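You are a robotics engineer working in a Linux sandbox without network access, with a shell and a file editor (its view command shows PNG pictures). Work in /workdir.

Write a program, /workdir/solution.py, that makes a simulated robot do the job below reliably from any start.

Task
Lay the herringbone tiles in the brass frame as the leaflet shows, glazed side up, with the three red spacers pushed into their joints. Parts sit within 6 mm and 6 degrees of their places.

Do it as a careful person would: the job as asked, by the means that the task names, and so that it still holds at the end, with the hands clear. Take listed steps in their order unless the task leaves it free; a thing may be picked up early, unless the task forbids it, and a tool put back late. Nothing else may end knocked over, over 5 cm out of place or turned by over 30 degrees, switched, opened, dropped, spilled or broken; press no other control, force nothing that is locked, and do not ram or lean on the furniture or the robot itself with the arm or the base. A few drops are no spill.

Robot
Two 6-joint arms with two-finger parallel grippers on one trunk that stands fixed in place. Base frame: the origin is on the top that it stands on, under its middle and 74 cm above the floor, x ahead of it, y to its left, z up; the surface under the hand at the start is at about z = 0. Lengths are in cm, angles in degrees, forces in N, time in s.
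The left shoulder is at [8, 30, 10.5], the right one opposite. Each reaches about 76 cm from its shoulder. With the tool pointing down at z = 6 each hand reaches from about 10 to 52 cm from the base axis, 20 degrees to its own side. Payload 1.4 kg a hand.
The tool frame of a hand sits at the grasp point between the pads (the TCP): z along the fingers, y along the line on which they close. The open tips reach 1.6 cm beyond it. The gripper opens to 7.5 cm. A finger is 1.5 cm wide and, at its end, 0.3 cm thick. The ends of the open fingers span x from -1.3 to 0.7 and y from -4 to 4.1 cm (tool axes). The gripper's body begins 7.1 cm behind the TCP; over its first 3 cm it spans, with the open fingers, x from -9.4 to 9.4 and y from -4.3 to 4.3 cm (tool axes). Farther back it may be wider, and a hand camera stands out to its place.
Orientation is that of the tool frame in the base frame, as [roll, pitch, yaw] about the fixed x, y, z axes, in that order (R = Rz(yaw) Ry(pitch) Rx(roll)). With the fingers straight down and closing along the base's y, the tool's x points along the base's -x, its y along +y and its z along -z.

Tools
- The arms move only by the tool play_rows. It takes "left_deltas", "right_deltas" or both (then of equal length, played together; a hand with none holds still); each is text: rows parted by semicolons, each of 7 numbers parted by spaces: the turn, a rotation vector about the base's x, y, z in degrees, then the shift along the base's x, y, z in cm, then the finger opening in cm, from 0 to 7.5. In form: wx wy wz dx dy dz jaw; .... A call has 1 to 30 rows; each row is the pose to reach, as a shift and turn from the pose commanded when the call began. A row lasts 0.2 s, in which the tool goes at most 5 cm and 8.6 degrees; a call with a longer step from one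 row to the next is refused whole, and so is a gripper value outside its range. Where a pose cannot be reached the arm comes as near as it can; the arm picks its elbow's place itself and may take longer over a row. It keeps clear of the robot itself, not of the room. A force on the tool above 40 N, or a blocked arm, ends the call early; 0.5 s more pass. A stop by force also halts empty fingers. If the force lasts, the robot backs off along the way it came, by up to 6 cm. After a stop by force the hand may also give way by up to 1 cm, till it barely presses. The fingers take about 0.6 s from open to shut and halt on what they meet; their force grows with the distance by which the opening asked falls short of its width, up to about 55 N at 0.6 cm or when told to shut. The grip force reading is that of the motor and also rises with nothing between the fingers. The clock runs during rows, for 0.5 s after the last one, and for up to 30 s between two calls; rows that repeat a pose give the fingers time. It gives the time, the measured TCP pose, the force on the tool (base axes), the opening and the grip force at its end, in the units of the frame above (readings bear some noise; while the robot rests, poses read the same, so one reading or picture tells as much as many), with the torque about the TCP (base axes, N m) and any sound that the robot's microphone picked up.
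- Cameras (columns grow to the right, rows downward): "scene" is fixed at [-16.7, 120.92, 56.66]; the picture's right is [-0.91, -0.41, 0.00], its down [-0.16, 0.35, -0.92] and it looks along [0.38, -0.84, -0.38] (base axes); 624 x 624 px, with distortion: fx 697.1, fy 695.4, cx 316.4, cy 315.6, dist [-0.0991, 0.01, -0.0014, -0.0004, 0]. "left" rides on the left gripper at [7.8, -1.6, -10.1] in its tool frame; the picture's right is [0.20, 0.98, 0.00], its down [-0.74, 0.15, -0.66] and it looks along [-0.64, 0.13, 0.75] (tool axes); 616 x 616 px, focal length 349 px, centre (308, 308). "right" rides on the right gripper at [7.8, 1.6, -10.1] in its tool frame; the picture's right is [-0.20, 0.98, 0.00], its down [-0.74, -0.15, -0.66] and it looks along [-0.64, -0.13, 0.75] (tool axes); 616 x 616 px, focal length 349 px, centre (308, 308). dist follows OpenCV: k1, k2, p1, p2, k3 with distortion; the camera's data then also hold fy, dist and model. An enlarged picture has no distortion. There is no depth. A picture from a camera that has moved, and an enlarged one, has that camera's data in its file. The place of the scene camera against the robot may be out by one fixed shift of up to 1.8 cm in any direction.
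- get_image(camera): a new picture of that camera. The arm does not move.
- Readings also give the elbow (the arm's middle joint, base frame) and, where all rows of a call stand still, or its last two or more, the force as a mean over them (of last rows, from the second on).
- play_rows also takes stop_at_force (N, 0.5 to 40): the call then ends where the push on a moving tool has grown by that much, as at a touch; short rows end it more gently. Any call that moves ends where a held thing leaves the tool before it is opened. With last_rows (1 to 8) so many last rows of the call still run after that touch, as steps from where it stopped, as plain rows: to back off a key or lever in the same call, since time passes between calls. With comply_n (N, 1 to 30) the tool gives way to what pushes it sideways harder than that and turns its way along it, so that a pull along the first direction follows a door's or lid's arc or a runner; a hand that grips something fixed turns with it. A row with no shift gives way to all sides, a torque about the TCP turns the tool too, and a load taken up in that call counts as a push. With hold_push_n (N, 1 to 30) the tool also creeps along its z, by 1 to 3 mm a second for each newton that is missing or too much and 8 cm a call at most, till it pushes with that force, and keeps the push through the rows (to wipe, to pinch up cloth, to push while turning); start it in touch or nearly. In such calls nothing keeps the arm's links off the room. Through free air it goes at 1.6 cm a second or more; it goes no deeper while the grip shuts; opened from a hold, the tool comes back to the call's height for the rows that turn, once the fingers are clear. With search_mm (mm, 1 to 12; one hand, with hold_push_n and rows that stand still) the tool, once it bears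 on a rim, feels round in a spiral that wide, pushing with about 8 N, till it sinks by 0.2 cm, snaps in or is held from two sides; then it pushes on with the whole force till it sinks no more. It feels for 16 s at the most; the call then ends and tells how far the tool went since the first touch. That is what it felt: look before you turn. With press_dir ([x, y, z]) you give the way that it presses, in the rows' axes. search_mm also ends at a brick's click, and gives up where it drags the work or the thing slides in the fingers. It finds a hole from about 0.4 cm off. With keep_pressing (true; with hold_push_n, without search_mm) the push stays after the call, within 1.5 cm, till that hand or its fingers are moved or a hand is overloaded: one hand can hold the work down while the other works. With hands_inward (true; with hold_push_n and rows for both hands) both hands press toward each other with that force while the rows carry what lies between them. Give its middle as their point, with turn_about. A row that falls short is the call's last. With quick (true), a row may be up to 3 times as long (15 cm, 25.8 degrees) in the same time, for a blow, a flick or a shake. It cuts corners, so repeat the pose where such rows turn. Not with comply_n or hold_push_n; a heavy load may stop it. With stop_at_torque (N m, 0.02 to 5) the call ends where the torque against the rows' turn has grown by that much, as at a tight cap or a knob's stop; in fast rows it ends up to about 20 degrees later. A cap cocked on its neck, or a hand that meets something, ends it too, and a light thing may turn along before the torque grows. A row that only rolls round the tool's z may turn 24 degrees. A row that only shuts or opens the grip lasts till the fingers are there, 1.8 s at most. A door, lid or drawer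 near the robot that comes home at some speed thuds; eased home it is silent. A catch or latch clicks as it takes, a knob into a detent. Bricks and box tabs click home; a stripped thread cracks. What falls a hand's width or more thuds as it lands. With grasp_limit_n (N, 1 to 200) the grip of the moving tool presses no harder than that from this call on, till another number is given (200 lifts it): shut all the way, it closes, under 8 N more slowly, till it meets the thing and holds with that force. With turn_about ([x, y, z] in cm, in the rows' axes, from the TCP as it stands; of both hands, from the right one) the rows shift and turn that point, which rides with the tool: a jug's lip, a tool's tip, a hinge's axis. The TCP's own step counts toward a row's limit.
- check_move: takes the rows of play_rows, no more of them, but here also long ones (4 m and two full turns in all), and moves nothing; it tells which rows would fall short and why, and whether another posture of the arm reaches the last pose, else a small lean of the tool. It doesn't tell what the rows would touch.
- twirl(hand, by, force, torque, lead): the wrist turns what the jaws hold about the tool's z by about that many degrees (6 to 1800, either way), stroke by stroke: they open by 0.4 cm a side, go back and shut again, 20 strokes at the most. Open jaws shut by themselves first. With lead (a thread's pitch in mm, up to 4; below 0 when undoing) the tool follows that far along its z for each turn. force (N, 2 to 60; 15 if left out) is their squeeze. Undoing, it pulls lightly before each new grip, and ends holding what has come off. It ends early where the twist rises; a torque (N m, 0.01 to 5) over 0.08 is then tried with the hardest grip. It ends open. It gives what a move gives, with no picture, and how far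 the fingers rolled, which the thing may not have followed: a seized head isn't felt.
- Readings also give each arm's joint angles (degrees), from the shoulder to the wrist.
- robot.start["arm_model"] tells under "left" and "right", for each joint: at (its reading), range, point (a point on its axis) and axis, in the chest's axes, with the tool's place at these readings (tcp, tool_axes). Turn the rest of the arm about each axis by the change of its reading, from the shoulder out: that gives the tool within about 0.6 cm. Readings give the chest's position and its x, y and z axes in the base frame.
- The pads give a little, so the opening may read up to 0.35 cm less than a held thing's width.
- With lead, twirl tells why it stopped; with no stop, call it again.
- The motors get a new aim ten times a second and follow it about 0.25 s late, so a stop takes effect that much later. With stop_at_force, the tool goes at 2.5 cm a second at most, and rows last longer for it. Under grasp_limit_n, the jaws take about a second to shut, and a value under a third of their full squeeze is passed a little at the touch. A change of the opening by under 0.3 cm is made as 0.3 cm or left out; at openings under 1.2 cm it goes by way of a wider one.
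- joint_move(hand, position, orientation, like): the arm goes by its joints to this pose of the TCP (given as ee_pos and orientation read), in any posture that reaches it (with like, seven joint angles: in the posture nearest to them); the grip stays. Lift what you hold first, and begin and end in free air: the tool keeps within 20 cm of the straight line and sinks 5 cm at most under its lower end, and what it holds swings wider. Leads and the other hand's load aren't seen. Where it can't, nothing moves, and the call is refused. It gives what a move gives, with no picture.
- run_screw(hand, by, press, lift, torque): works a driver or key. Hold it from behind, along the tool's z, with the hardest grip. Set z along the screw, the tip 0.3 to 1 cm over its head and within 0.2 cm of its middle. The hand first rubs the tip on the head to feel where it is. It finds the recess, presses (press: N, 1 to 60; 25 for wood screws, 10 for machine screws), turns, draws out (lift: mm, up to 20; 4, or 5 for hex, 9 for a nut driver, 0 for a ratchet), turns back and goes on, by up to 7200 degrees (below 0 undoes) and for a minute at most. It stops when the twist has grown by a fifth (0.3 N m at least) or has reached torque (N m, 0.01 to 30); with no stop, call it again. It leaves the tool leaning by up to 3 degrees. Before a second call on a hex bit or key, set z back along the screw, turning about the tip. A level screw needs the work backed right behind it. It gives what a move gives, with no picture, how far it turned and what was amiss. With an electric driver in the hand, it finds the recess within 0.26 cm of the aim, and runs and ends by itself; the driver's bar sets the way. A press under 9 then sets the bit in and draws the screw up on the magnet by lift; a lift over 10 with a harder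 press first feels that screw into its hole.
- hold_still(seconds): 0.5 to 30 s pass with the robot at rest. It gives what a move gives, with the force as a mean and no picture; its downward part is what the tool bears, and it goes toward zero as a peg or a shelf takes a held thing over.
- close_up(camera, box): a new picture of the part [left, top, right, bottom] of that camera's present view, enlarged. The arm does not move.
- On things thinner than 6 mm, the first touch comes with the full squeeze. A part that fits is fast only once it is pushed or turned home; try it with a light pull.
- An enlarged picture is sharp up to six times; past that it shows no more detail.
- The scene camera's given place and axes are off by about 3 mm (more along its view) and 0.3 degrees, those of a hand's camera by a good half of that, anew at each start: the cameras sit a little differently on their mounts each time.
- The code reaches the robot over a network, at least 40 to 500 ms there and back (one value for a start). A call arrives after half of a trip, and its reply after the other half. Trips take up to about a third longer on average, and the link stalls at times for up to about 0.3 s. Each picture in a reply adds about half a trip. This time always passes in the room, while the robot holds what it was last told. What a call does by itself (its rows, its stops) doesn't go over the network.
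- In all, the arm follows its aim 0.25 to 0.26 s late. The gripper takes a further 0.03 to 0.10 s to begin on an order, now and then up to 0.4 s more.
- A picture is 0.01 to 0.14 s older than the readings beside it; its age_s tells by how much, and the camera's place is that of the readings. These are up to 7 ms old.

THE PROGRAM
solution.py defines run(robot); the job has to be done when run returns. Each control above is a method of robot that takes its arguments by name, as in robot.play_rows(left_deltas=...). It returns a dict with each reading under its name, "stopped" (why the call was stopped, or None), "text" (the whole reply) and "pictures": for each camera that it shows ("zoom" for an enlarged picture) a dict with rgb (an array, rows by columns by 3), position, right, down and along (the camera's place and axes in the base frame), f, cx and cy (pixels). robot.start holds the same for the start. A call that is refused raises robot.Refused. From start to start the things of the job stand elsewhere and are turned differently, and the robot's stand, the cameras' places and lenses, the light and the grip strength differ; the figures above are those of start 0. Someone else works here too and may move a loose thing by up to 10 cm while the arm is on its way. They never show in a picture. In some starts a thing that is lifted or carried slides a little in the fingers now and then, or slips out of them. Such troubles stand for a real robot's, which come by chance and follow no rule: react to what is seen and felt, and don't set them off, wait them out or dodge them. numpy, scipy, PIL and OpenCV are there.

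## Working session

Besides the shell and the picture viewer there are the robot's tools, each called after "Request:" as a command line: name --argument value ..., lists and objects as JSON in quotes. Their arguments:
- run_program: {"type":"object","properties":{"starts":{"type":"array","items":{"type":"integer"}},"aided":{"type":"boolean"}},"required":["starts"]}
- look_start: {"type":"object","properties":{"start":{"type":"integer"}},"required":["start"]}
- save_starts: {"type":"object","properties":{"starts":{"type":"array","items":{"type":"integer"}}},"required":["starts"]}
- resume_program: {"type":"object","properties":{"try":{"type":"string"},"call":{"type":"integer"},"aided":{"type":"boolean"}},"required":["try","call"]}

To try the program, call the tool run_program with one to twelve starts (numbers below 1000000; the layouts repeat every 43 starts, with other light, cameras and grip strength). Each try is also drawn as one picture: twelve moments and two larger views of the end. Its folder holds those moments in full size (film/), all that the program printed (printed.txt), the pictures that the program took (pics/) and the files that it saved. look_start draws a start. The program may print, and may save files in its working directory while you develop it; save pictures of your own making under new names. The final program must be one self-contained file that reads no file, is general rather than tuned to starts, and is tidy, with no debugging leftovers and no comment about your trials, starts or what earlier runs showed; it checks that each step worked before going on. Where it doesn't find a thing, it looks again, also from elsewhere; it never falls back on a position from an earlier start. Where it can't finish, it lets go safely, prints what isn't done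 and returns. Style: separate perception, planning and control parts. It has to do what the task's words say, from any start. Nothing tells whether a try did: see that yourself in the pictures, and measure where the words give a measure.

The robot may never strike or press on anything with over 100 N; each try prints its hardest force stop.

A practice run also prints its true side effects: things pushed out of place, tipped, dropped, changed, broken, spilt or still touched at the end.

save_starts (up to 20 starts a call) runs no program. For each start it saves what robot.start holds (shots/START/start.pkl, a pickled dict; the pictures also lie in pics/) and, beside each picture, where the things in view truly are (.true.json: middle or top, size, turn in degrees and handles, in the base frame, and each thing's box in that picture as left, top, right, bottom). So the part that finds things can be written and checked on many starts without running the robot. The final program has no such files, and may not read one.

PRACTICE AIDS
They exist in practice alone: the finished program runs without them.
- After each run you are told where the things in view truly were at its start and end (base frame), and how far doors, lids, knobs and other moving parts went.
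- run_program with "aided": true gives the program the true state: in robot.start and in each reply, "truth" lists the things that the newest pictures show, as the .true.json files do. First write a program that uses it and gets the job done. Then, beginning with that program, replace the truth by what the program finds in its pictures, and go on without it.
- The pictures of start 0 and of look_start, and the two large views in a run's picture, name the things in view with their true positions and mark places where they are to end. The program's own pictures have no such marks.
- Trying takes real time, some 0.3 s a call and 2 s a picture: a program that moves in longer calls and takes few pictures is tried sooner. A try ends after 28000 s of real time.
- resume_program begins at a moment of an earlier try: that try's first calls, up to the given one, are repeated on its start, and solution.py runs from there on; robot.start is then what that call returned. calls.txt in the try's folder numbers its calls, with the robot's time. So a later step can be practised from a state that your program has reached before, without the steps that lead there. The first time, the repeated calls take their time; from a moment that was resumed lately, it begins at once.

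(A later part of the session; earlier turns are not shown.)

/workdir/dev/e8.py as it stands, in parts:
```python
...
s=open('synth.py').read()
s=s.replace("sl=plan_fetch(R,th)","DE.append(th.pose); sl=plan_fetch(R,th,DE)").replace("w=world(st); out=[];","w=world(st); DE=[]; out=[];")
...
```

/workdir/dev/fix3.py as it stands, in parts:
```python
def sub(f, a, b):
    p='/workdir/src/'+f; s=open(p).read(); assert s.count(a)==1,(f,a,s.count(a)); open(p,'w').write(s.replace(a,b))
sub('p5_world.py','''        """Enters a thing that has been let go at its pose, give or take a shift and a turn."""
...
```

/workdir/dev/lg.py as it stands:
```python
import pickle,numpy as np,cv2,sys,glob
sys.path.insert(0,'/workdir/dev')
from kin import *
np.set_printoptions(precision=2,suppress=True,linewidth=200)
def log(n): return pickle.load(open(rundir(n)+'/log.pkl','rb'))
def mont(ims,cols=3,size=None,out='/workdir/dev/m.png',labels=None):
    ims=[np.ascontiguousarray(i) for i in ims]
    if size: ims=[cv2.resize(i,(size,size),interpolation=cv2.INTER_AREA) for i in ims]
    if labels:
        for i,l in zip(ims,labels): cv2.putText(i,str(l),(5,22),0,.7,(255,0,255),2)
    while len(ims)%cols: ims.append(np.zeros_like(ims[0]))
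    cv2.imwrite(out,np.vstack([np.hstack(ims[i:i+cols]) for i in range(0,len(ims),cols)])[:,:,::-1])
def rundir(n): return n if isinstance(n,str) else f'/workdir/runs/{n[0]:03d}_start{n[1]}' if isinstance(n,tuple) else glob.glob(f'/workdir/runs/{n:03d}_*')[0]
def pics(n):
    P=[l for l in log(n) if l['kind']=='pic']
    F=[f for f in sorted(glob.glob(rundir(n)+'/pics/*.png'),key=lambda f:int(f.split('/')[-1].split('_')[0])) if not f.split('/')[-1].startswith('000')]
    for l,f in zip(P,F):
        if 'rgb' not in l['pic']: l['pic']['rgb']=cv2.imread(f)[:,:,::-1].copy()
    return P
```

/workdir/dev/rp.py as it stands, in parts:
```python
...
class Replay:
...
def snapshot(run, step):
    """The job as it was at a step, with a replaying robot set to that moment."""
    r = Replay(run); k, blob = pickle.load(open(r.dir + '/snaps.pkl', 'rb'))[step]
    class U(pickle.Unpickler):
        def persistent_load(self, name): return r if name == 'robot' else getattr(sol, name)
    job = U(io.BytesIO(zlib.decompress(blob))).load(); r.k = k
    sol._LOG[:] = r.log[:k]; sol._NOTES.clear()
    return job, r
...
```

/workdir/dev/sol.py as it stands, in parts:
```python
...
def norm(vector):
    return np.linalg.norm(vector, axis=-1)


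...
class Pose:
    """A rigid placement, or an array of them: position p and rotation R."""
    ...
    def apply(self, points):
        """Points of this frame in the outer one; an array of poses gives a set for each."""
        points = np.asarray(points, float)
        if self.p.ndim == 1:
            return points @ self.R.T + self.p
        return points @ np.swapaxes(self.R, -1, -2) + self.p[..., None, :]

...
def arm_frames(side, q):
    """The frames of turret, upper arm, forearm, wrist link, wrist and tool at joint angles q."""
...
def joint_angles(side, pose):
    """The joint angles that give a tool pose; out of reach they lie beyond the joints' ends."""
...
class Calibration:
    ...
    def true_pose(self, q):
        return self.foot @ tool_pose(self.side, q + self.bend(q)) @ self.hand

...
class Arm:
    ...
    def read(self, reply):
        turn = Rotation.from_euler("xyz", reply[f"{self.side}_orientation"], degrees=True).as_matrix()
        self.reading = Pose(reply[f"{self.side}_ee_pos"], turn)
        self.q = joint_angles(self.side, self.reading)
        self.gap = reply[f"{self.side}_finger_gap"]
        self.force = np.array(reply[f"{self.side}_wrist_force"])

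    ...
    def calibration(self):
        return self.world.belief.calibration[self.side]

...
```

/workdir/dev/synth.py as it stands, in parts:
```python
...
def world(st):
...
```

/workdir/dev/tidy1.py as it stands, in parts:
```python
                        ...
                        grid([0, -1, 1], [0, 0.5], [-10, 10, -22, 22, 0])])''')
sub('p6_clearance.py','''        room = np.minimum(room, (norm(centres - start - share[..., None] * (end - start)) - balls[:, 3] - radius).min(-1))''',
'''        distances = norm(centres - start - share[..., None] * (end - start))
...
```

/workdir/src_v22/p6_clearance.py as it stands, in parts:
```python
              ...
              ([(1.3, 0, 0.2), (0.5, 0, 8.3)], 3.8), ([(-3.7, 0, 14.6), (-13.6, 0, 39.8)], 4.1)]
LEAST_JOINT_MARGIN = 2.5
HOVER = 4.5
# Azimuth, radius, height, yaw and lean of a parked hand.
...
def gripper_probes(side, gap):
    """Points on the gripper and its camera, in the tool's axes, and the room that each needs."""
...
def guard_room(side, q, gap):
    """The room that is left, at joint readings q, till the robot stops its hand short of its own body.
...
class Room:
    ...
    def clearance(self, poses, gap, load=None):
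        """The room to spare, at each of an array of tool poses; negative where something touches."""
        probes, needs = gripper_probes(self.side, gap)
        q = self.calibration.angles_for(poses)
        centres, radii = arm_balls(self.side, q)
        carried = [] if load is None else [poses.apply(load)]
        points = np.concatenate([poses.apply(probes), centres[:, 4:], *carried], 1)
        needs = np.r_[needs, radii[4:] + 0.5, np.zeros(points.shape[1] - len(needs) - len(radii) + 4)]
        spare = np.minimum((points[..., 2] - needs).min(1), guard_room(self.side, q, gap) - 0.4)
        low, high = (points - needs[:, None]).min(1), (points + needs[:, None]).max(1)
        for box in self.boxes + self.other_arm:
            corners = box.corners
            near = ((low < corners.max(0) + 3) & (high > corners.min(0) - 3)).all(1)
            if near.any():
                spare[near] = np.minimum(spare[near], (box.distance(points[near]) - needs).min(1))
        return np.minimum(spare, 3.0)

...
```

```bash
cd /workdir/dev && cat > fix4.py <<'EOF'
def sub(f, a, b):
    p='/workdir/src/'+f; s=open(p).read(); assert s.count(a)==1,(f,a,s.count(a)); open(p,'w').write(s.replace(a,b))
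sub('p6_clearance.py','''LEAST_JOINT_MARGIN = 2.5
''','''SHOULDER_RADIUS = 4.6
LEAST_JOINT_MARGIN = 2.5
''')
sub('p6_clearance.py','''        spare = np.minimum((points[..., 2] - needs).min(1), guard_room(self.side, q, gap) - 0.4)
''','''        from_shoulder = norm(points - arm_frames(self.side, q)[1].p[:, None]) - SHOULDER_RADIUS
        own = np.minimum((from_shoulder - needs)[:, :len(probes)].min(1), guard_room(self.side, q, gap) - 0.4)
        spare = np.minimum((points[..., 2] - needs).min(1), own)
''')
EOF
python fix4.py && ./build.sh && cat > t75.py <<'EOF'
from rp import *
import glob
for d in sorted(glob.glob('/workdir/runs/0[23][0-9]_*/snaps.pkl')):
    name=d.split('/')[-2]
    if int(name[:3])<28 and not name.endswith('start15'): continue
    run=(int(name[:3]),int(name.split('start')[1])); r=Replay(run)
    if int(name[:3])<25: continue
    snaps=pickle.load(open(d,'rb')); job,_=snapshot(run,max(snaps) if isinstance(snaps,dict) else len(snaps)-1)
    best=[]
    for k,(n,kw,rep) in enumerate(r.log):
        if n!='play_rows' or 'left_ee_pos' not in rep: continue
        side='left' if 'left_deltas' in kw else 'right'
        q=joint_angles(side,Pose(rep[side+'_ee_pos'],Rotation.from_euler('xyz',rep[side+'_orientation'],degrees=True).as_matrix()))
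        pts=job.world.belief.calibration[side].true_pose(q).apply(gripper_probes(side,6.4)[0])
        best.append(norm(pts-arm_frames(side,q)[1].p).min())
    print(name[:14],'%.1f'%min(best),sum(b<5.3 for b in best),end=' | ')
EOF
OMP_NUM_THREADS=1 python t75.py 2>&1 | tail -5; ./build.sh dev
```

```text
025_start15 4.1 10 | 028_start33 7.3 0 | 028_start34 6.2 0 | 028_start35 4.9 6 | 028_start37 5.0 4 | 029_start3 7.2 0 | 029_start38 7.7 0 | 029_start39 6.9 0 | 029_start40 5.4 0 | 029_start41 6.3 0 | 029_start8 6.9 0 | 032_start8008 5.2 3 | 032_start9009 7.4 0 | 033_start1106 5.5 0 | 033_start501 5.9 0 | 033_start602 7.6 0 | 033_start703 4.1 12 | 033_start804 6.6 0 | 033_start905 6.5 0 | 
```

Request:
run_program --starts '[703,1305,1423,1511,1621,1746]' --aided true

```text
start 703: the program ran to its end; ended at 1205 s after 732 calls; force stops 0; side effects: none; picture: runs/034_start703/film.png
truly, at the start (base frame, cm): long teal tile middle [1.0, 11.8, 0.6], turned -18.0 degrees; long teal tile middle [19.8, 32.6, 0.6], turned -46.0 degrees; long teal tile middle [-4.5, 21.5, 0.6], turned -172.0 degrees; square teal tile middle [15.7, 43.8, 0.6], turned -179.0 degrees; long white tile middle [-0.6, -16.2, 0.6], turned -107.0 degrees; long white tile middle [13.7, -17.6, 0.6], turned -9.0 degrees; long white tile middle [24.0, -42.3, 0.6], turned -150.0 degrees; square white tile middle [27.1, -30.9, 0.6], turned 36.0 degrees; square white tile middle [30.9, -16.5, 0.6], turned 52.0 degrees; red tile spacer middle [40.4, 31.6, 1.4], turned -5.0 degrees; red tile spacer middle [13.2, 4.1, 2.7], turned 176.0 degrees; red tile spacer middle [24.3, 1.0, 2.7], turned -45.0 degrees; thinset carton middle [52.0, 46.0, 7.0], turned -82.0 degrees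; leaflet middle [49.1, 0.3, 13.3], turned -94.0 degrees
truly, at the end (base frame, cm): long teal tile middle [17.6, 0.1, 1.8], turned 90.0 degrees; long teal tile middle [22.8, -5.3, 1.8], turned -89.0 degrees; long teal tile middle [12.4, 5.1, 1.8], turned -88.0 degrees; square teal tile middle [27.8, -7.5, 1.8], turned 178.0 degrees; square teal tile middle [27.6, 7.5, 1.8], turned 0.0 degrees; long white tile middle [15.0, -7.6, 1.8], turned -179.0 degrees; long white tile middle [19.9, 7.5, 1.8], turned 180.0 degrees; long white tile middle [25.3, 2.5, 1.8], turned -180.0 degrees; square white tile middle [12.4, -2.5, 1.8], turned -178.0 degrees; square white tile middle [27.8, -2.4, 1.8], turned 91.0 degrees; red tile spacer middle [15.0, -5.0, 3.0], turned -4.0 degrees; red tile spacer middle [25.0, 5.0, 3.0], turned 0.0 degrees; red tile spacer middle [20.2, -0.2, 3.0], turned -89.0 degrees; thinset carton middle [52.0, 46.0, 7.0], turned -82.0 degrees
Done: the ten tiles are laid and the three spacers are in their joints.
calls 732 pictures 197 cpu 102 setbacks 4 nudges 2

start 1305: the program ran to its end; ended at 1756 s after 1342 calls; force stops 1, the hardest at 40 N; side effects: none; picture: runs/034_start1305/film.png
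truly, at the start (base frame, cm): long teal tile middle [1.0, 11.8, 0.6], turned -18.0 degrees; long teal tile middle [19.8, 32.6, 0.6], turned -46.0 degrees; long teal tile middle [-4.5, 21.5, 0.6], turned -172.0 degrees; square teal tile middle [15.7, 43.8, 0.6], turned -179.0 degrees; long white tile middle [-0.6, -16.2, 0.6], turned -107.0 degrees; long white tile middle [13.7, -17.6, 0.6], turned -9.0 degrees; long white tile middle [24.0, -42.3, 0.6], turned -150.0 degrees; square white tile middle [27.1, -30.9, 0.6], turned 36.0 degrees; square white tile middle [30.9, -16.5, 0.6], turned 52.0 degrees; red tile spacer middle [40.4, 31.6, 1.4], turned -5.0 degrees; red tile spacer middle [13.2, 4.1, 2.7], turned 176.0 degrees; red tile spacer middle [24.3, 1.0, 2.7], turned -45.0 degrees; thinset carton middle [52.0, 46.0, 7.0], turned -82.0 degrees; leaflet middle [49.1, 0.3, 13.3], turned -94.0 degrees
truly, at the end (base frame, cm): long teal tile middle [17.6, 0.0, 1.8], turned -90.0 degrees; long teal tile middle [22.8, -5.0, 1.8], turned -89.0 degrees; long teal tile middle [12.5, 5.1, 1.8], turned -89.0 degrees; square teal tile middle [27.8, -7.6, 1.8], turned -180.0 degrees; square teal tile middle [27.6, 7.7, 1.8], turned 179.0 degrees; long white tile middle [15.0, -7.6, 1.8], turned -180.0 degrees; long white tile middle [19.9, 7.7, 1.8], turned -179.0 degrees; long white tile middle [25.3, 2.6, 1.8], turned 180.0 degrees; square white tile middle [12.3, -2.4, 1.8], turned 180.0 degrees; square white tile middle [27.7, -2.7, 1.8], turned 91.0 degrees; red tile spacer middle [20.2, 0.1, 3.0], turned -89.0 degrees; red tile spacer middle [15.0, -5.0, 3.0], turned -3.0 degrees; red tile spacer middle [25.0, 5.2, 3.0], turned -3.0 degrees; thinset carton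 middle [52.0, 46.0, 7.0], turned -82.0 degrees
Done: the ten tiles are laid and the three spacers are in their joints.
calls 1342 pictures 375 cpu 190 setbacks 10 nudges 15

start 1423: the program ran to its end; ended at 773 s after 695 calls; force stops 0; side effects: none; picture: runs/034_start1423/film.png
truly, at the start (base frame, cm): long teal tile middle [11.5, 50.2, 0.6], turned 145.0 degrees; long teal tile middle [28.1, 61.1, 0.6], turned -82.0 degrees; long teal tile middle [17.6, 66.6, 0.6], turned -86.0 degrees; square teal tile middle [30.9, 41.9, 0.6], turned 157.0 degrees; square teal tile middle [37.1, 59.2, 0.6], turned -64.0 degrees; long white tile middle [4.8, 12.9, 0.6], turned 33.0 degrees; long white tile middle [24.7, -12.9, 0.6], turned -17.0 degrees; square white tile middle [40.1, -2.1, 0.6], turned 100.0 degrees; square white tile middle [36.9, -11.7, 0.6], turned -74.0 degrees; red tile spacer middle [48.0, 58.9, 1.4], turned 23.0 degrees; red tile spacer middle [21.1, 47.4, 1.2], turned -54.0 degrees; red tile spacer middle [9.2, 46.2, 1.2], turned -131.0 degrees; leaflet middle [59.5, 12.9, 13.3], turned -88.0 degrees; thinset carton middle [62.0, 66.0, 7.0], turned -82.0 degrees
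truly, at the end (base frame, cm): long teal tile middle [22.4, 25.1, 1.8], turned -90.0 degrees; long teal tile middle [32.6, 15.0, 1.8], turned 90.0 degrees; long teal tile middle [27.5, 20.2, 1.8], turned 90.0 degrees; square teal tile middle [37.6, 27.5, 1.8], turned 89.0 degrees; square teal tile middle [37.6, 12.3, 1.8], turned -90.0 degrees; long white tile middle [35.2, 22.5, 1.8], turned -1.0 degrees; long white tile middle [25.0, 12.4, 1.8], turned 180.0 degrees; long white tile middle [30.0, 27.7, 1.8], turned 0.0 degrees; square white tile middle [37.7, 17.5, 1.8], turned 180.0 degrees; square white tile middle [22.4, 17.6, 1.8], turned -90.0 degrees; red tile spacer middle [30.0, 20.0, 3.0], turned -90.0 degrees; red tile spacer middle [35.1, 25.0, 3.0], turned -1.0 degrees; red tile spacer middle [25.0, 15.1, 3.0], turned 1.0 degrees
Done: the ten tiles are laid and the three spacers are in their joints.
calls 695 pictures 186 cpu 70 setbacks 1 nudges 5

start 1511: the program ran to its end; ended at 1475 s after 1276 calls; force stops 0; side effects: none; picture: runs/034_start1511/film.png
truly, at the start (base frame, cm): long teal tile middle [34.9, 16.4, 0.6], turned -138.0 degrees; long teal tile middle [44.2, 28.2, 0.6], turned 3.0 degrees; long teal tile middle [15.0, 16.8, 0.6], turned 67.0 degrees; square teal tile middle [31.0, 31.0, 0.6], turned -37.0 degrees; square teal tile middle [17.4, 4.2, 0.6], turned -135.0 degrees; long white tile middle [33.9, -36.0, 0.6], turned -51.0 degrees; long white tile middle [15.9, -17.8, 0.6], turned -82.0 degrees; long white tile middle [29.8, -47.3, 0.6], turned 160.0 degrees; square white tile middle [21.0, -34.0, 0.6], turned 52.0 degrees; square white tile middle [45.5, -33.0, 0.6], turned -42.0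 degrees; red tile spacer middle [27.0, 0.2, 1.4], turned -158.0 degrees; red tile spacer middle [54.6, 7.4, 1.2], turned 94.0 degrees; red tile spacer middle [43.3, 6.4, 1.2], turned 165.0 degrees; leaflet middle [63.8, -27.9, 13.3], turned -86.0 degrees; thinset carton middle [67.0, 31.0, 7.0], turned -82.0 degrees
truly, at the end (base frame, cm): long teal tile middle [32.5, -14.9, 1.8], turned 91.0 degrees; long teal tile middle [37.6, -20.1, 1.8], turned 90.0 degrees; long teal tile middle [27.4, -9.8, 1.8], turned 89.0 degrees; square teal tile middle [42.6, -22.6, 1.8], turned 180.0 degrees; long white tile middle [40.2, -12.3, 1.8], turned -3.0 degrees; long white tile middle [35.1, -7.2, 1.8], turned 180.0 degrees; long white tile middle [29.9, -22.6, 1.8], turned -179.0 degrees; square white tile middle [27.5, -17.5, 1.8], turned 90.0 degrees; square white tile middle [42.8, -17.5, 1.8], turned -89.0 degrees; red tile spacer middle [40.2, -9.7, 3.0], turned -1.0 degrees; red tile spacer middle [30.1, -20.0, 3.0], turned 2.0 degrees; red tile spacer middle [35.0, -14.9, 3.0], turned -89.0 degrees
Done: the ten tiles are laid and the three spacers are in their joints.
calls 1276 pictures 365 cpu 134 setbacks 1 nudges 8

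start 1621: the program ran to its end; ended at 1092 s after 978 calls; force stops 0; side effects: none; picture: runs/034_start1621/film.png
truly, at the start (base frame, cm): long teal tile middle [37.9, 14.9, 0.6], turned 167.0 degrees; long teal tile middle [22.8, 16.1, 0.6], turned -105.0 degrees; long teal tile middle [18.9, 39.3, 0.6], turned -58.0 degrees; square teal tile middle [37.4, 32.9, 0.6], turned -78.0 degrees; square teal tile middle [36.8, 24.4, 0.6], turned 179.0 degrees; long white tile middle [43.9, -48.9, 0.6], turned -91.0 degrees; long white tile middle [8.7, -10.4, 0.6], turned 126.0 degrees; long white tile middle [26.4, -48.9, 0.6], turned 141.0 degrees; square white tile middle [23.8, -25.8, 0.6], turned -7.0 degrees; square white tile middle [31.9, -27.8, 0.6], turned -10.0 degrees; red tile spacer middle [54.0, 29.6, 1.4], turned 136.0 degrees; red tile spacer middle [31.1, 23.3, 1.2], turned 46.0 degrees; red tile spacer middle [57.9, 20.4, 1.2], turned -21.0 degrees; leaflet middle [61.0, -19.7, 13.3], turned -88.0 degrees; thinset carton middle [67.0, 41.0, 7.0], turned -82.0 degrees
truly, at the end (base frame, cm): long teal tile middle [32.6, -5.2, 1.8], turned 90.0 degrees; long teal tile middle [37.7, -10.3, 1.8], turned -90.0 degrees; long teal tile middle [27.5, 0.3, 1.8], turned -90.0 degrees; square teal tile middle [42.8, 2.8, 1.8], turned -91.0 degrees; square teal tile middle [42.6, -12.7, 1.8], turned 2.0 degrees; long white tile middle [40.2, -2.5, 1.8], turned 2.0 degrees; long white tile middle [30.1, -12.8, 1.8], turned 0.0 degrees; long white tile middle [35.0, 2.8, 1.8], turned 179.0 degrees; square white tile middle [27.5, -7.4, 1.8], turned -90.0 degrees; square white tile middle [42.8, -7.6, 1.8], turned 2.0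 degrees; red tile spacer middle [30.0, -10.2, 3.0], turned -1.0 degrees; red tile spacer middle [40.2, 0.1, 3.0], turned 1.0 degrees; red tile spacer middle [35.2, -5.2, 3.0], turned -89.0 degrees; toe kick clip middle [14.6, 79.9, 1.2], turned -84.0 degrees; toe kick clip middle [5.1, 80.0, 1.2], turned -90.0 degrees
Done: the ten tiles are laid and the three spacers are in their joints.
calls 978 pictures 263 cpu 96 setbacks 1 nudges 5

start 1746: the program ran to its end; ended at 989 s after 762 calls; force stops 0; side effects: none; picture: runs/034_start1746/film.png
truly, at the start (base frame, cm): long teal tile middle [13.7, 10.0, 0.6], turned -119.0 degrees; long teal tile middle [38.1, 31.0, 0.6], turned -64.0 degrees; long teal tile middle [27.8, 51.4, 0.6], turned 52.0 degrees; square teal tile middle [48.4, 46.5, 0.6], turned -83.0 degrees; square teal tile middle [58.3, 25.2, 0.6], turned 153.0 degrees; long white tile middle [13.2, -7.8, 0.6], turned -137.0 degrees; long white tile middle [25.4, -34.4, 0.6], turned -166.0 degrees; long white tile middle [41.2, -39.6, 0.6], turned -28.0 degrees; square white tile middle [33.5, -12.5, 0.6], turned -148.0 degrees; square white tile middle [48.5, -12.7, 0.6], turned -87.0 degrees; red tile spacer middle [55.7, 36.0, 1.4], turned -111.0 degrees; red tile spacer middle [33.6, 13.8, 2.7], turned -118.0 degrees; red tile spacer middle [36.4, 31.6, 2.5], turned 31.0 degrees; leaflet middle [65.1, -9.1, 13.3], turned -88.0 degrees; thinset carton middle [67.0, 51.0, 7.0], turned -82.0 degrees
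truly, at the end (base frame, cm): long teal tile middle [32.4, 5.1, 1.8], turned -90.0 degrees; long teal tile middle [27.4, 10.0, 1.8], turned -90.0 degrees; long teal tile middle [37.5, -0.1, 1.8], turned -90.0 degrees; square teal tile middle [42.8, 12.5, 1.8], turned -91.0 degrees; square teal tile middle [42.5, -2.6, 1.8], turned 90.0 degrees; long white tile middle [40.1, 7.5, 1.8], turned -1.0 degrees; long white tile middle [30.0, -2.6, 1.8], turned -179.0 degrees; long white tile middle [35.0, 12.6, 1.8], turned -180.0 degrees; square white tile middle [42.8, 2.4, 1.8], turned -90.0 degrees; square white tile middle [27.3, 2.5, 1.8], turned 1.0 degrees; red tile spacer middle [29.8, 0.0, 3.0], turned 0.0 degrees; red tile spacer middle [40.1, 10.0, 3.0], turned -1.0 degrees; red tile spacer middle [34.9, 5.0, 3.0], turned -90.0 degrees
Done: the ten tiles are laid and the three spacers are in their joints.
calls 762 pictures 204 cpu 78 setbacks 1 nudges 3
```

```bash
cd /workdir && cp final_v1.py solution.py; cd dev && OMP_NUM_THREADS=1 python score.py 34 2>&1 | cut -c1-170 | tail -40
```

```text
034_start703 t=1204 calls 732 pics 197 nudges 2 staged 3 fetch 0 search 10 pecks 3
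    OK   tiles 10 (max 0.32 cm 2.0 deg) spacers 3 (max 0.28 cm 4.0 deg tilt 0 z [3. 3. 3.])
      [327 p85] no clear way for the left arm
      [327 p85] no clear way for the left arm
      [327 p85] no clear way for the left arm
      [327 p85] no clear way for the left arm
034_start1305 t=1756 calls 1342 pics 375 nudges 15 staged 9 fetch 0 search 0 pecks 4
    OK   tiles 10 (max 0.27 cm 1.0 deg) spacers 3 (max 0.22 cm 3.0 deg tilt 0 z [3. 3. 3.])
      [373 p104] the long white tile doesn't show where it was
      [488 p135] no clear way for the left arm
      [489 p135] no clear way for the left arm
      [489 p135] no clear way for the left arm
      [489 p135] no clear way for the left arm
      [644 p168] the long white tile doesn't show under the fingers
      [904 p259] the left arm stopped (stopped in row 1 (left hand): the force on the tool passed its limit at 40 N (the readings are from after the stop); 
      [908 p260] the spacer doesn't show where it was
      [1117 p315] the fingers met something on their way down to the spacer
      [1142 p321] the fingers met something on their way down to the spacer
034_start1423 t=773 calls 695 pics 186 nudges 5 staged 0 fetch 0 search 0 pecks 3
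    OK   tiles 10 (max 0.21 cm 1.0 deg) spacers 3 (max 0.22 cm 1.0 deg tilt 0 z [3. 3. 3.])
      [90 p30] the square white tile doesn't show between the fingers
034_start1511 t=1475 calls 1276 pics 365 nudges 8 staged 4 fetch 0 search 0 pecks 14
    OK   tiles 10 (max 0.21 cm 3.0 deg) spacers 3 (max 0.22 cm 2.0 deg tilt 0 z [3. 3. 3.])
      [133 p42] the square white tile doesn't go down into its place
034_start1621 t=1092 calls 978 pics 263 nudges 5 staged 3 fetch 0 search 0 pecks 3
    OK   tiles 10 (max 0.25 cm 2.0 deg) spacers 3 (max 0.28 cm 1.0 deg tilt 0 z [3. 3. 3.])
      [216 p58] the square teal tile doesn't go down into its place
034_start1746 t=988 calls 762 pics 204 nudges 3 staged 2 fetch 0 search 0 pecks 5
    OK   tiles 10 (max 0.21 cm 1.0 deg) spacers 3 (max 0.14 cm 1.0 deg tilt 0 z [3. 3. 3.])
      [267 p67] no clear way for the right arm
```

```bash
cd /workdir; ls; ls dev src; awk -F'[][ ]' '$2>=860 && $2<=915' runs/034_start1305/notes.txt | cut -c1-260
```

```text
cases
dev
final_v1.py
pics
runs
shots
solution.py
src
src_v13
src_v14
src_v15
src_v16
src_v17
src_v18
src_v19
src_v20
src_v21
src_v22
start0
dev:
a.txt
b.txt
b2.py
b3.py
b3_16_0.pkl
b3_16_3.pkl
b3r.py
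b4.npy
b4.py
b5.py
b5_16_0.pkl
b5_16_3.pkl
b5r.py
bench.py
blocked.npy
build.sh
calls.py
col.py
cov.py
cov2.py
ds.py
e.py
e1.py
e2.py
e3.py
e4.py
e5.py
e6.py
e7.py
e8.py
e9.py
ed.py
fit0.pkl
fit0.py
fit1.py
fix2.py
fix3.py
fix4.py
fx.py
hooks.py
kin.py
kin0.py
lag.py
lc.py
lg.py
m.png
m1.png
m2.png
mk.py
mont.py
ov.py
plot.py
rel.py
rel2.py
rp.py
s1.txt
s2.txt
score.py
selffit.npy
selffit2.npy
show.py
sol.py
spfit.py
sv.py
synth.py
t1.py
t10.py
t11.py
t12.py
t2.py
t20.py
t21.py
t22.py
t23.py
t24.py
t25.py
t26.py
t27.py
t28.py
t29.py
t3.py
t30.py
t31.py
t32.py
t33.py
t34.py
t35.py
t36.py
t37.py
t38.py
t39.py
t4.py
t40.py
t41.py
t42.py
t43.py
t44.py
t45.py
t46.py
t47.py
t48.py
t49.py
t5.py
t50.py
t51.py
t52.py
t53.py
t54.py
t55.py
t56.py
t57.py
t58.py
t59.py
t6.py
t60.py
t61.py
t62.py
t63.py
t64.py
t65.py
t67.py
t7.py
t70.py
t71.py
t72.py
t73.py
t74.py
t75.py
t8.py
t9.py
tidy1.py
tmp.pkl
truth.py
unused.py
uscore.py
x1.py
x2.py
x20.py
x3.py
x4.py
x5.py
xb.sh
xlib.py
zooms.pkl
zs.py
zt.py

src:
p0_head.py
p1_geometry.py
p2_pictures.py
p3_shapes.py
p4_belief.py
p5_world.py
p6_clearance.py
p7_transfers.py
p8_control.py
p9_hands.py
pa_job.py
[860 p250] slide: down [-0.04 -0.03 -0.37] [0.18 0.04 0.05] [-0.16 -0.01 -0.85] [ 0.1 -0.7  4.6]
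[860 p250] slide [ 0.01  0.04 -0.    0.    0.   -0.47] [ 0.23 -0.27] -0.8500000000000001 [ 0.1 -0.7  4.6] [26.48  8.07  2.33] [0.04 0.03 0.37]
[864 p251] slid [-0.05  0.01 -0.  ] of [-0.01  0.05  0.  ] turn 0.10047390723511285
[864 p251] nudged [-0.06  0.03  0.   -0.02 -0.15  0.54]
[864 p251] STEP 35
[864 p251] NUDGE square teal tile [-0.06  0.03  0.   -0.02 -0.15  0.54] [ 0.04  0.05 -0.    0.01  0.15 -0.42] 0.25
[871 p253] slide: down [-0.03  0.07 -0.36] [0.22 0.1  0.06] [-0.09  0.13 -0.69] [-0.4  0.8  3.9]
[871 p253] slide [ 0.02  0.07 -0.    0.    0.   -0.49] [ 0.11 -0.17] -0.6874716748535361 [-0.4  0.8  3.9] [26.47  8.04  2.33] [ 0.02 -0.07  0.36]
[875 p254] slid [ 0.03 -0.04  0.  ] of [0.04 0.05 0.  ] turn -0.3019087875343658
[875 p254] nudged [-0.03 -0.    0.   -0.02 -0.16  0.24]
[875 p254] STEP 36
[875 p254] NUDGE square teal tile [-0.03 -0.    0.   -0.02 -0.16  0.24] [ 0.02  0.07 -0.    0.01  0.16 -0.12] 0.4666666666666667
[885 p256] slide: down [0.09 0.   0.04] [ 0.25 -0.21  0.12] [-0.13 -0.48 -1.39] [-0.9 -1.5  3.9]
[885 p256] slide [-0.    0.06 -0.    0.    0.   -0.07] [0.18 0.06] -1.3876095588235282 [-0.9 -1.5  3.9] [26.51  8.02  2.33] [-0.08  0.01 -0.04]
[889 p257] slid [ 0.04  0.01 -0.  ] of [0.02 0.07 0.  ] turn -0.20069142283863073
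[889 p257] nudged [ 0.01  0.01  0.   -0.01 -0.15  0.03]
[889 p257] STEP 37
[895 p259] plan spacer [33.88 40.1   0.78] 1 left 0 3.4 0.08 True [24.02  5.52  2.33] 0.1
[899 p259] pick: first [-0.24 -0.05 -0.31] [-0.03  0.61  0.13] [-0.2  0.   0. ]
[903 p259] pick: down [0.   0.03 0.02] [-0.02  0.02  0.11] [-0.3  0.  -0.9]
[904 p259] SETBACK the left arm stopped (stopped in row 1 (left hand): the force on the tool passed its limit at 40 N (the readings are from after the stop); the commanded pose is now the measured one)
[905 p259] STEP 38
[908 p260] SETBACK the spacer doesn't show where it was
[908 p260] STEP 39
[913 p262] plan spacer [22.13 47.65  0.73] 32 left 15 3.4 0.68 True [24.02  5.52  2.33] 0.7
```

```bash
cd /workdir/dev; OMP_NUM_THREADS=1 python t60.py 034 1305 890 910 2>&1 | cut -c1-260; cat t60.py; cat show.py
```

```text
890 play_rows left 13 0.417 9.844 -86.553 10.383 4.479 -3.663 2.000 -> [21.79, 43.91, 11.38] [173.7, 3.3, 177.8] None [1.1, 1.6, 0.7]
891 play_rows left 13 2.293 6.656 -86.837 14.266 -4.465 -3.919 2.000 -> [36.24, 39.49, 7.57] [176.5, -2.3, 90.7] None [1.3, 0.1, 1.2]
892 play_rows left 1 0.000 0.000 0.000 0.000 0.000 0.000 7.500 -> [36.27, 39.49, 7.57] [176.4, -2.2, 90.9] None [-0.7, 0.6, -0.3]
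893 get_image left p 258
894 close_up left p 259
895 play_rows left 3 0.278 -0.484 -0.508 -0.207 -0.011 -2.453 3.400 -> [36.14, 39.68, 5.23] [176.1, -2.4, 90.4] None [2.8, 0.0, 0.8]
896 play_rows left 2 0.078 -0.185 0.005 -0.076 -0.201 -0.213 3.400 -> [35.98, 39.45, 4.72] [176.1, -2.5, 90.3] None [2.5, 1.2, 0.7]
897 play_rows left 2 -0.022 -0.186 0.105 0.084 0.029 0.297 3.400 -> [35.89, 39.46, 4.9] [176.2, -2.4, 90.3] None [-0.3, 1.1, -1.1]
898 play_rows left 4 0.078 -0.281 0.101 0.195 0.024 -1.788 3.400 -> [36.32, 39.53, 3.44] [175.3, -2.5, 90.3] None [-0.2, 0.0, 0.0]
899 play_rows left 2 -0.027 0.617 0.140 -0.235 -0.046 -0.328 3.400 -> [36.08, 39.46, 3.02] [175.9, -2.5, 90.3] None [-0.3, -0.4, 0.0]
900 play_rows left 2 -0.023 0.018 0.114 0.005 0.024 0.092 3.400 -> [35.98, 39.45, 3.04] [176.1, -2.4, 90.4] None [-0.7, -0.1, 0.1]
901 play_rows left 2 0.079 -0.181 0.004 0.105 0.034 0.072 3.400 -> [35.98, 39.44, 3.09] [176.2, -2.4, 90.4] None [0.1, 0.1, -0.5]
902 play_rows left 2 0.080 -0.281 -0.000 0.105 0.044 0.022 3.400 -> [36.08, 39.45, 3.09] [175.9, -2.5, 90.3] None [-0.3, 0.0, -0.9]
903 play_rows left 1 0.000 0.000 0.000 0.000 0.000 0.000 0.000 -> [36.39, 39.65, 3.62] [174.8, -3.6, 90.3] stopped in row 1 (left hand): the force on the tool passed its limit at 40 N (the readings are from after the stop); the commanded pose is now the measur
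904 play_rows left 5 -0.001 -0.007 -0.000 0.004 -0.011 4.510 0.000 -> [36.19, 39.66, 7.97] [175.5, -3.5, 90.3] None [-0.5, -0.2, -0.6]
905 play_rows left 9 -4.892 -1.668 50.120 -0.140 0.187 -0.718 0.000 -> [36.16, 39.65, 7.37] [175.4, 1.5, 140.1] None [-2.4, -0.1, -0.5]
906 play_rows left 1 0.000 0.000 0.000 0.000 0.000 0.000 3.400 -> [36.15, 39.62, 7.3] [175.7, 1.4, 140.3] None [-1.6, -1.1, -0.3]
907 get_image left p 260
908 play_rows left 1 0.000 0.000 0.000 0.000 0.000 0.000 2.000 -> [36.21, 39.65, 7.3] [175.6, 1.5, 140.2] None [-1.5, -0.9, 0.0]
909 play_rows left 12 1.386 16.323 65.356 -11.545 9.211 -0.885 2.000 -> [24.7, 48.79, 6.38] [176.5, -13.8, -153.8] None [-3.5, -2.9, 0.5]
import sys
from lg import *
st,L=log('/workdir/runs/%s_start%s'%(sys.argv[1],sys.argv[2]))
a,b=int(sys.argv[3]),int(sys.argv[4])
p=sum(l[0] in ("get_image","close_up") for l in L[:a])
for k in range(a,b):
    n,kw,r=L[k]
    if n in("get_image","close_up"):
        p+=1; print(k,n,kw.get('camera'),'p',p); continue
    side='left' if 'left_deltas' in kw else 'right'
    rows=kw.get(side+'_deltas','').split(';')
    print(k,n,side,len(rows),rows[-1].strip(),'->',r.get(side+'_ee_pos'),r.get(side+'_orientation'),r.get('stopped'),r.get(side+'_wrist_force'))
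"""show.py run start picture-numbers... [crop=x0,y0,x1,y1] [cols=3] [size=..]: montage of a run's pictures (numbers as in the notes)"""
import sys,cv2,glob
from lg import *
a=[x for x in sys.argv[1:] if '=' not in x]; o=dict(x.split('=') for x in sys.argv[1:] if '=' in x)
d=rundir((int(a[0]),int(a[1])))
F=[f for f in sorted(glob.glob(d+'/pics/*.png'),key=lambda f:int(f.split('/')[-1].split('_')[0])) if not f.split('/')[-1].startswith('000')]
N=[n for x in a[2:] for n in (range(int(x.split(':')[0]),int(x.split(':')[1])+1) if ':' in x else [int(x)])]
ims=[]
for n in N:
    f=F[n-1 if n>0 else n]; im=cv2.imread(f)[:,:,::-1]
    if 'crop' in o and 'zoom' not in f: x0,y0,x1,y1=map(int,o['crop'].split(',')); im=im[y0:y1,x0:x1]
    s=int(o.get('size',400)); ims.append(cv2.resize(im,(s,s),interpolation=cv2.INTER_AREA if s<len(im) else cv2.INTER_CUBIC))
mont(ims,int(o.get('cols',min(3,len(ims)))),labels=N)
```

```bash
cd /workdir/dev; OMP_NUM_THREADS=1 python show.py 34 1305 258 259 260 261 262 263 size=500; awk -F'[][ ]' '$2>=909 && $2<=960' ../runs/034_start1305/notes.txt | cut -c1-200; sed -n 900,908p ../runs/034_start1305/calls.txt | cut -c1-400
```

```text
[913 p262] plan spacer [22.13 47.65  0.73] 32 left 15 3.4 0.68 True [24.02  5.52  2.33] 0.7
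[917 p262] pick: first [ 0.09  0.01 -0.15] [0.11 0.06 0.23] [-0.3 -0.3  0.3]
[921 p262] pick: down [-0.    0.04  0.11] [0.24 0.   0.2 ] [ 1.3 -0.1 -0.4]
[922 p262] pick: shut [0.01 0.09 0.09] [ 0.28 -0.09  0.21] 2.63
[926 p262] pick: again [-0.27 -0.12 -0.5 ] [-0.07  0.16  0.16] 1.46
[931 p264] held True [0.61 0.25 2.76] [ -25.38    0.36 -177.72] residual [ 0.1   0.05 -0.04  0.12  0.13  0.09]
[935 p266] held True [0.62 0.25 2.77] [ -25.76    0.32 -178.01] residual [-0.01 -0.02 -0.01 -0.01  0.03 -0.13]
[935 p266] insert: above 0 0 [ 0.12  0.01 -0.2 ] [ 0.11  0.3  -0.03]
[941 p268] held True [0.62 0.25 2.77] [ -25.8     0.34 -178.05] residual [ 0.01 -0.02 -0.03 -0.    0.01 -0.03]
[941 p268] insert: above 0 0 [-0.07  0.09  0.01] [ 0.11 -0.   -0.17]
[947 p270] held True [0.62 0.25 2.75] [ -25.37    0.46 -178.13] residual [-0.02 -0.02  0.    0.04  0.05 -0.09]
[947 p270] insert: above 0 0 [-0.03 -0.14  0.14] [0.08 0.06 0.17]
[953 p272] held True [0.62 0.25 2.75] [ -25.2     0.46 -178.1 ] residual [ 0.05  0.03 -0.05  0.    0.08  0.13]
[953 p272] insert: above 0 0 [-0.03 -0.11  0.09] [ 0.1  -0.05 -0.13]
[958 p272] insert: down 0.6 [ 0.02  0.12 -0.75] [ 0.19 -0.06  0.17] [1.2 0.7 2.4] [0.14 0.2  0.08]
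[959 p272] insert: down 0.25 [-0.03  0.1  -0.75] [0.4  0.13 0.11] [ 0.8 -1.2  4.8] [ 0.11  0.28 -0.43]
[960 p272] insert: down -0.3 [-0.02  0.09 -0.69] [ 0.75  0.44 -0.48] [ 0.6 -1.4 11. ] [ 0.09  0.35 -1.45]
900 1171.2 s play_rows
901 1172.3 s play_rows
902 1173.3 s play_rows
903 1174.4 s play_rows
904 1175.3 s play_rows
905 1176.9 s play_rows
906 1179.8 s play_rows
907 1180.9 s play_rows
908 1181.0 s get_image
```

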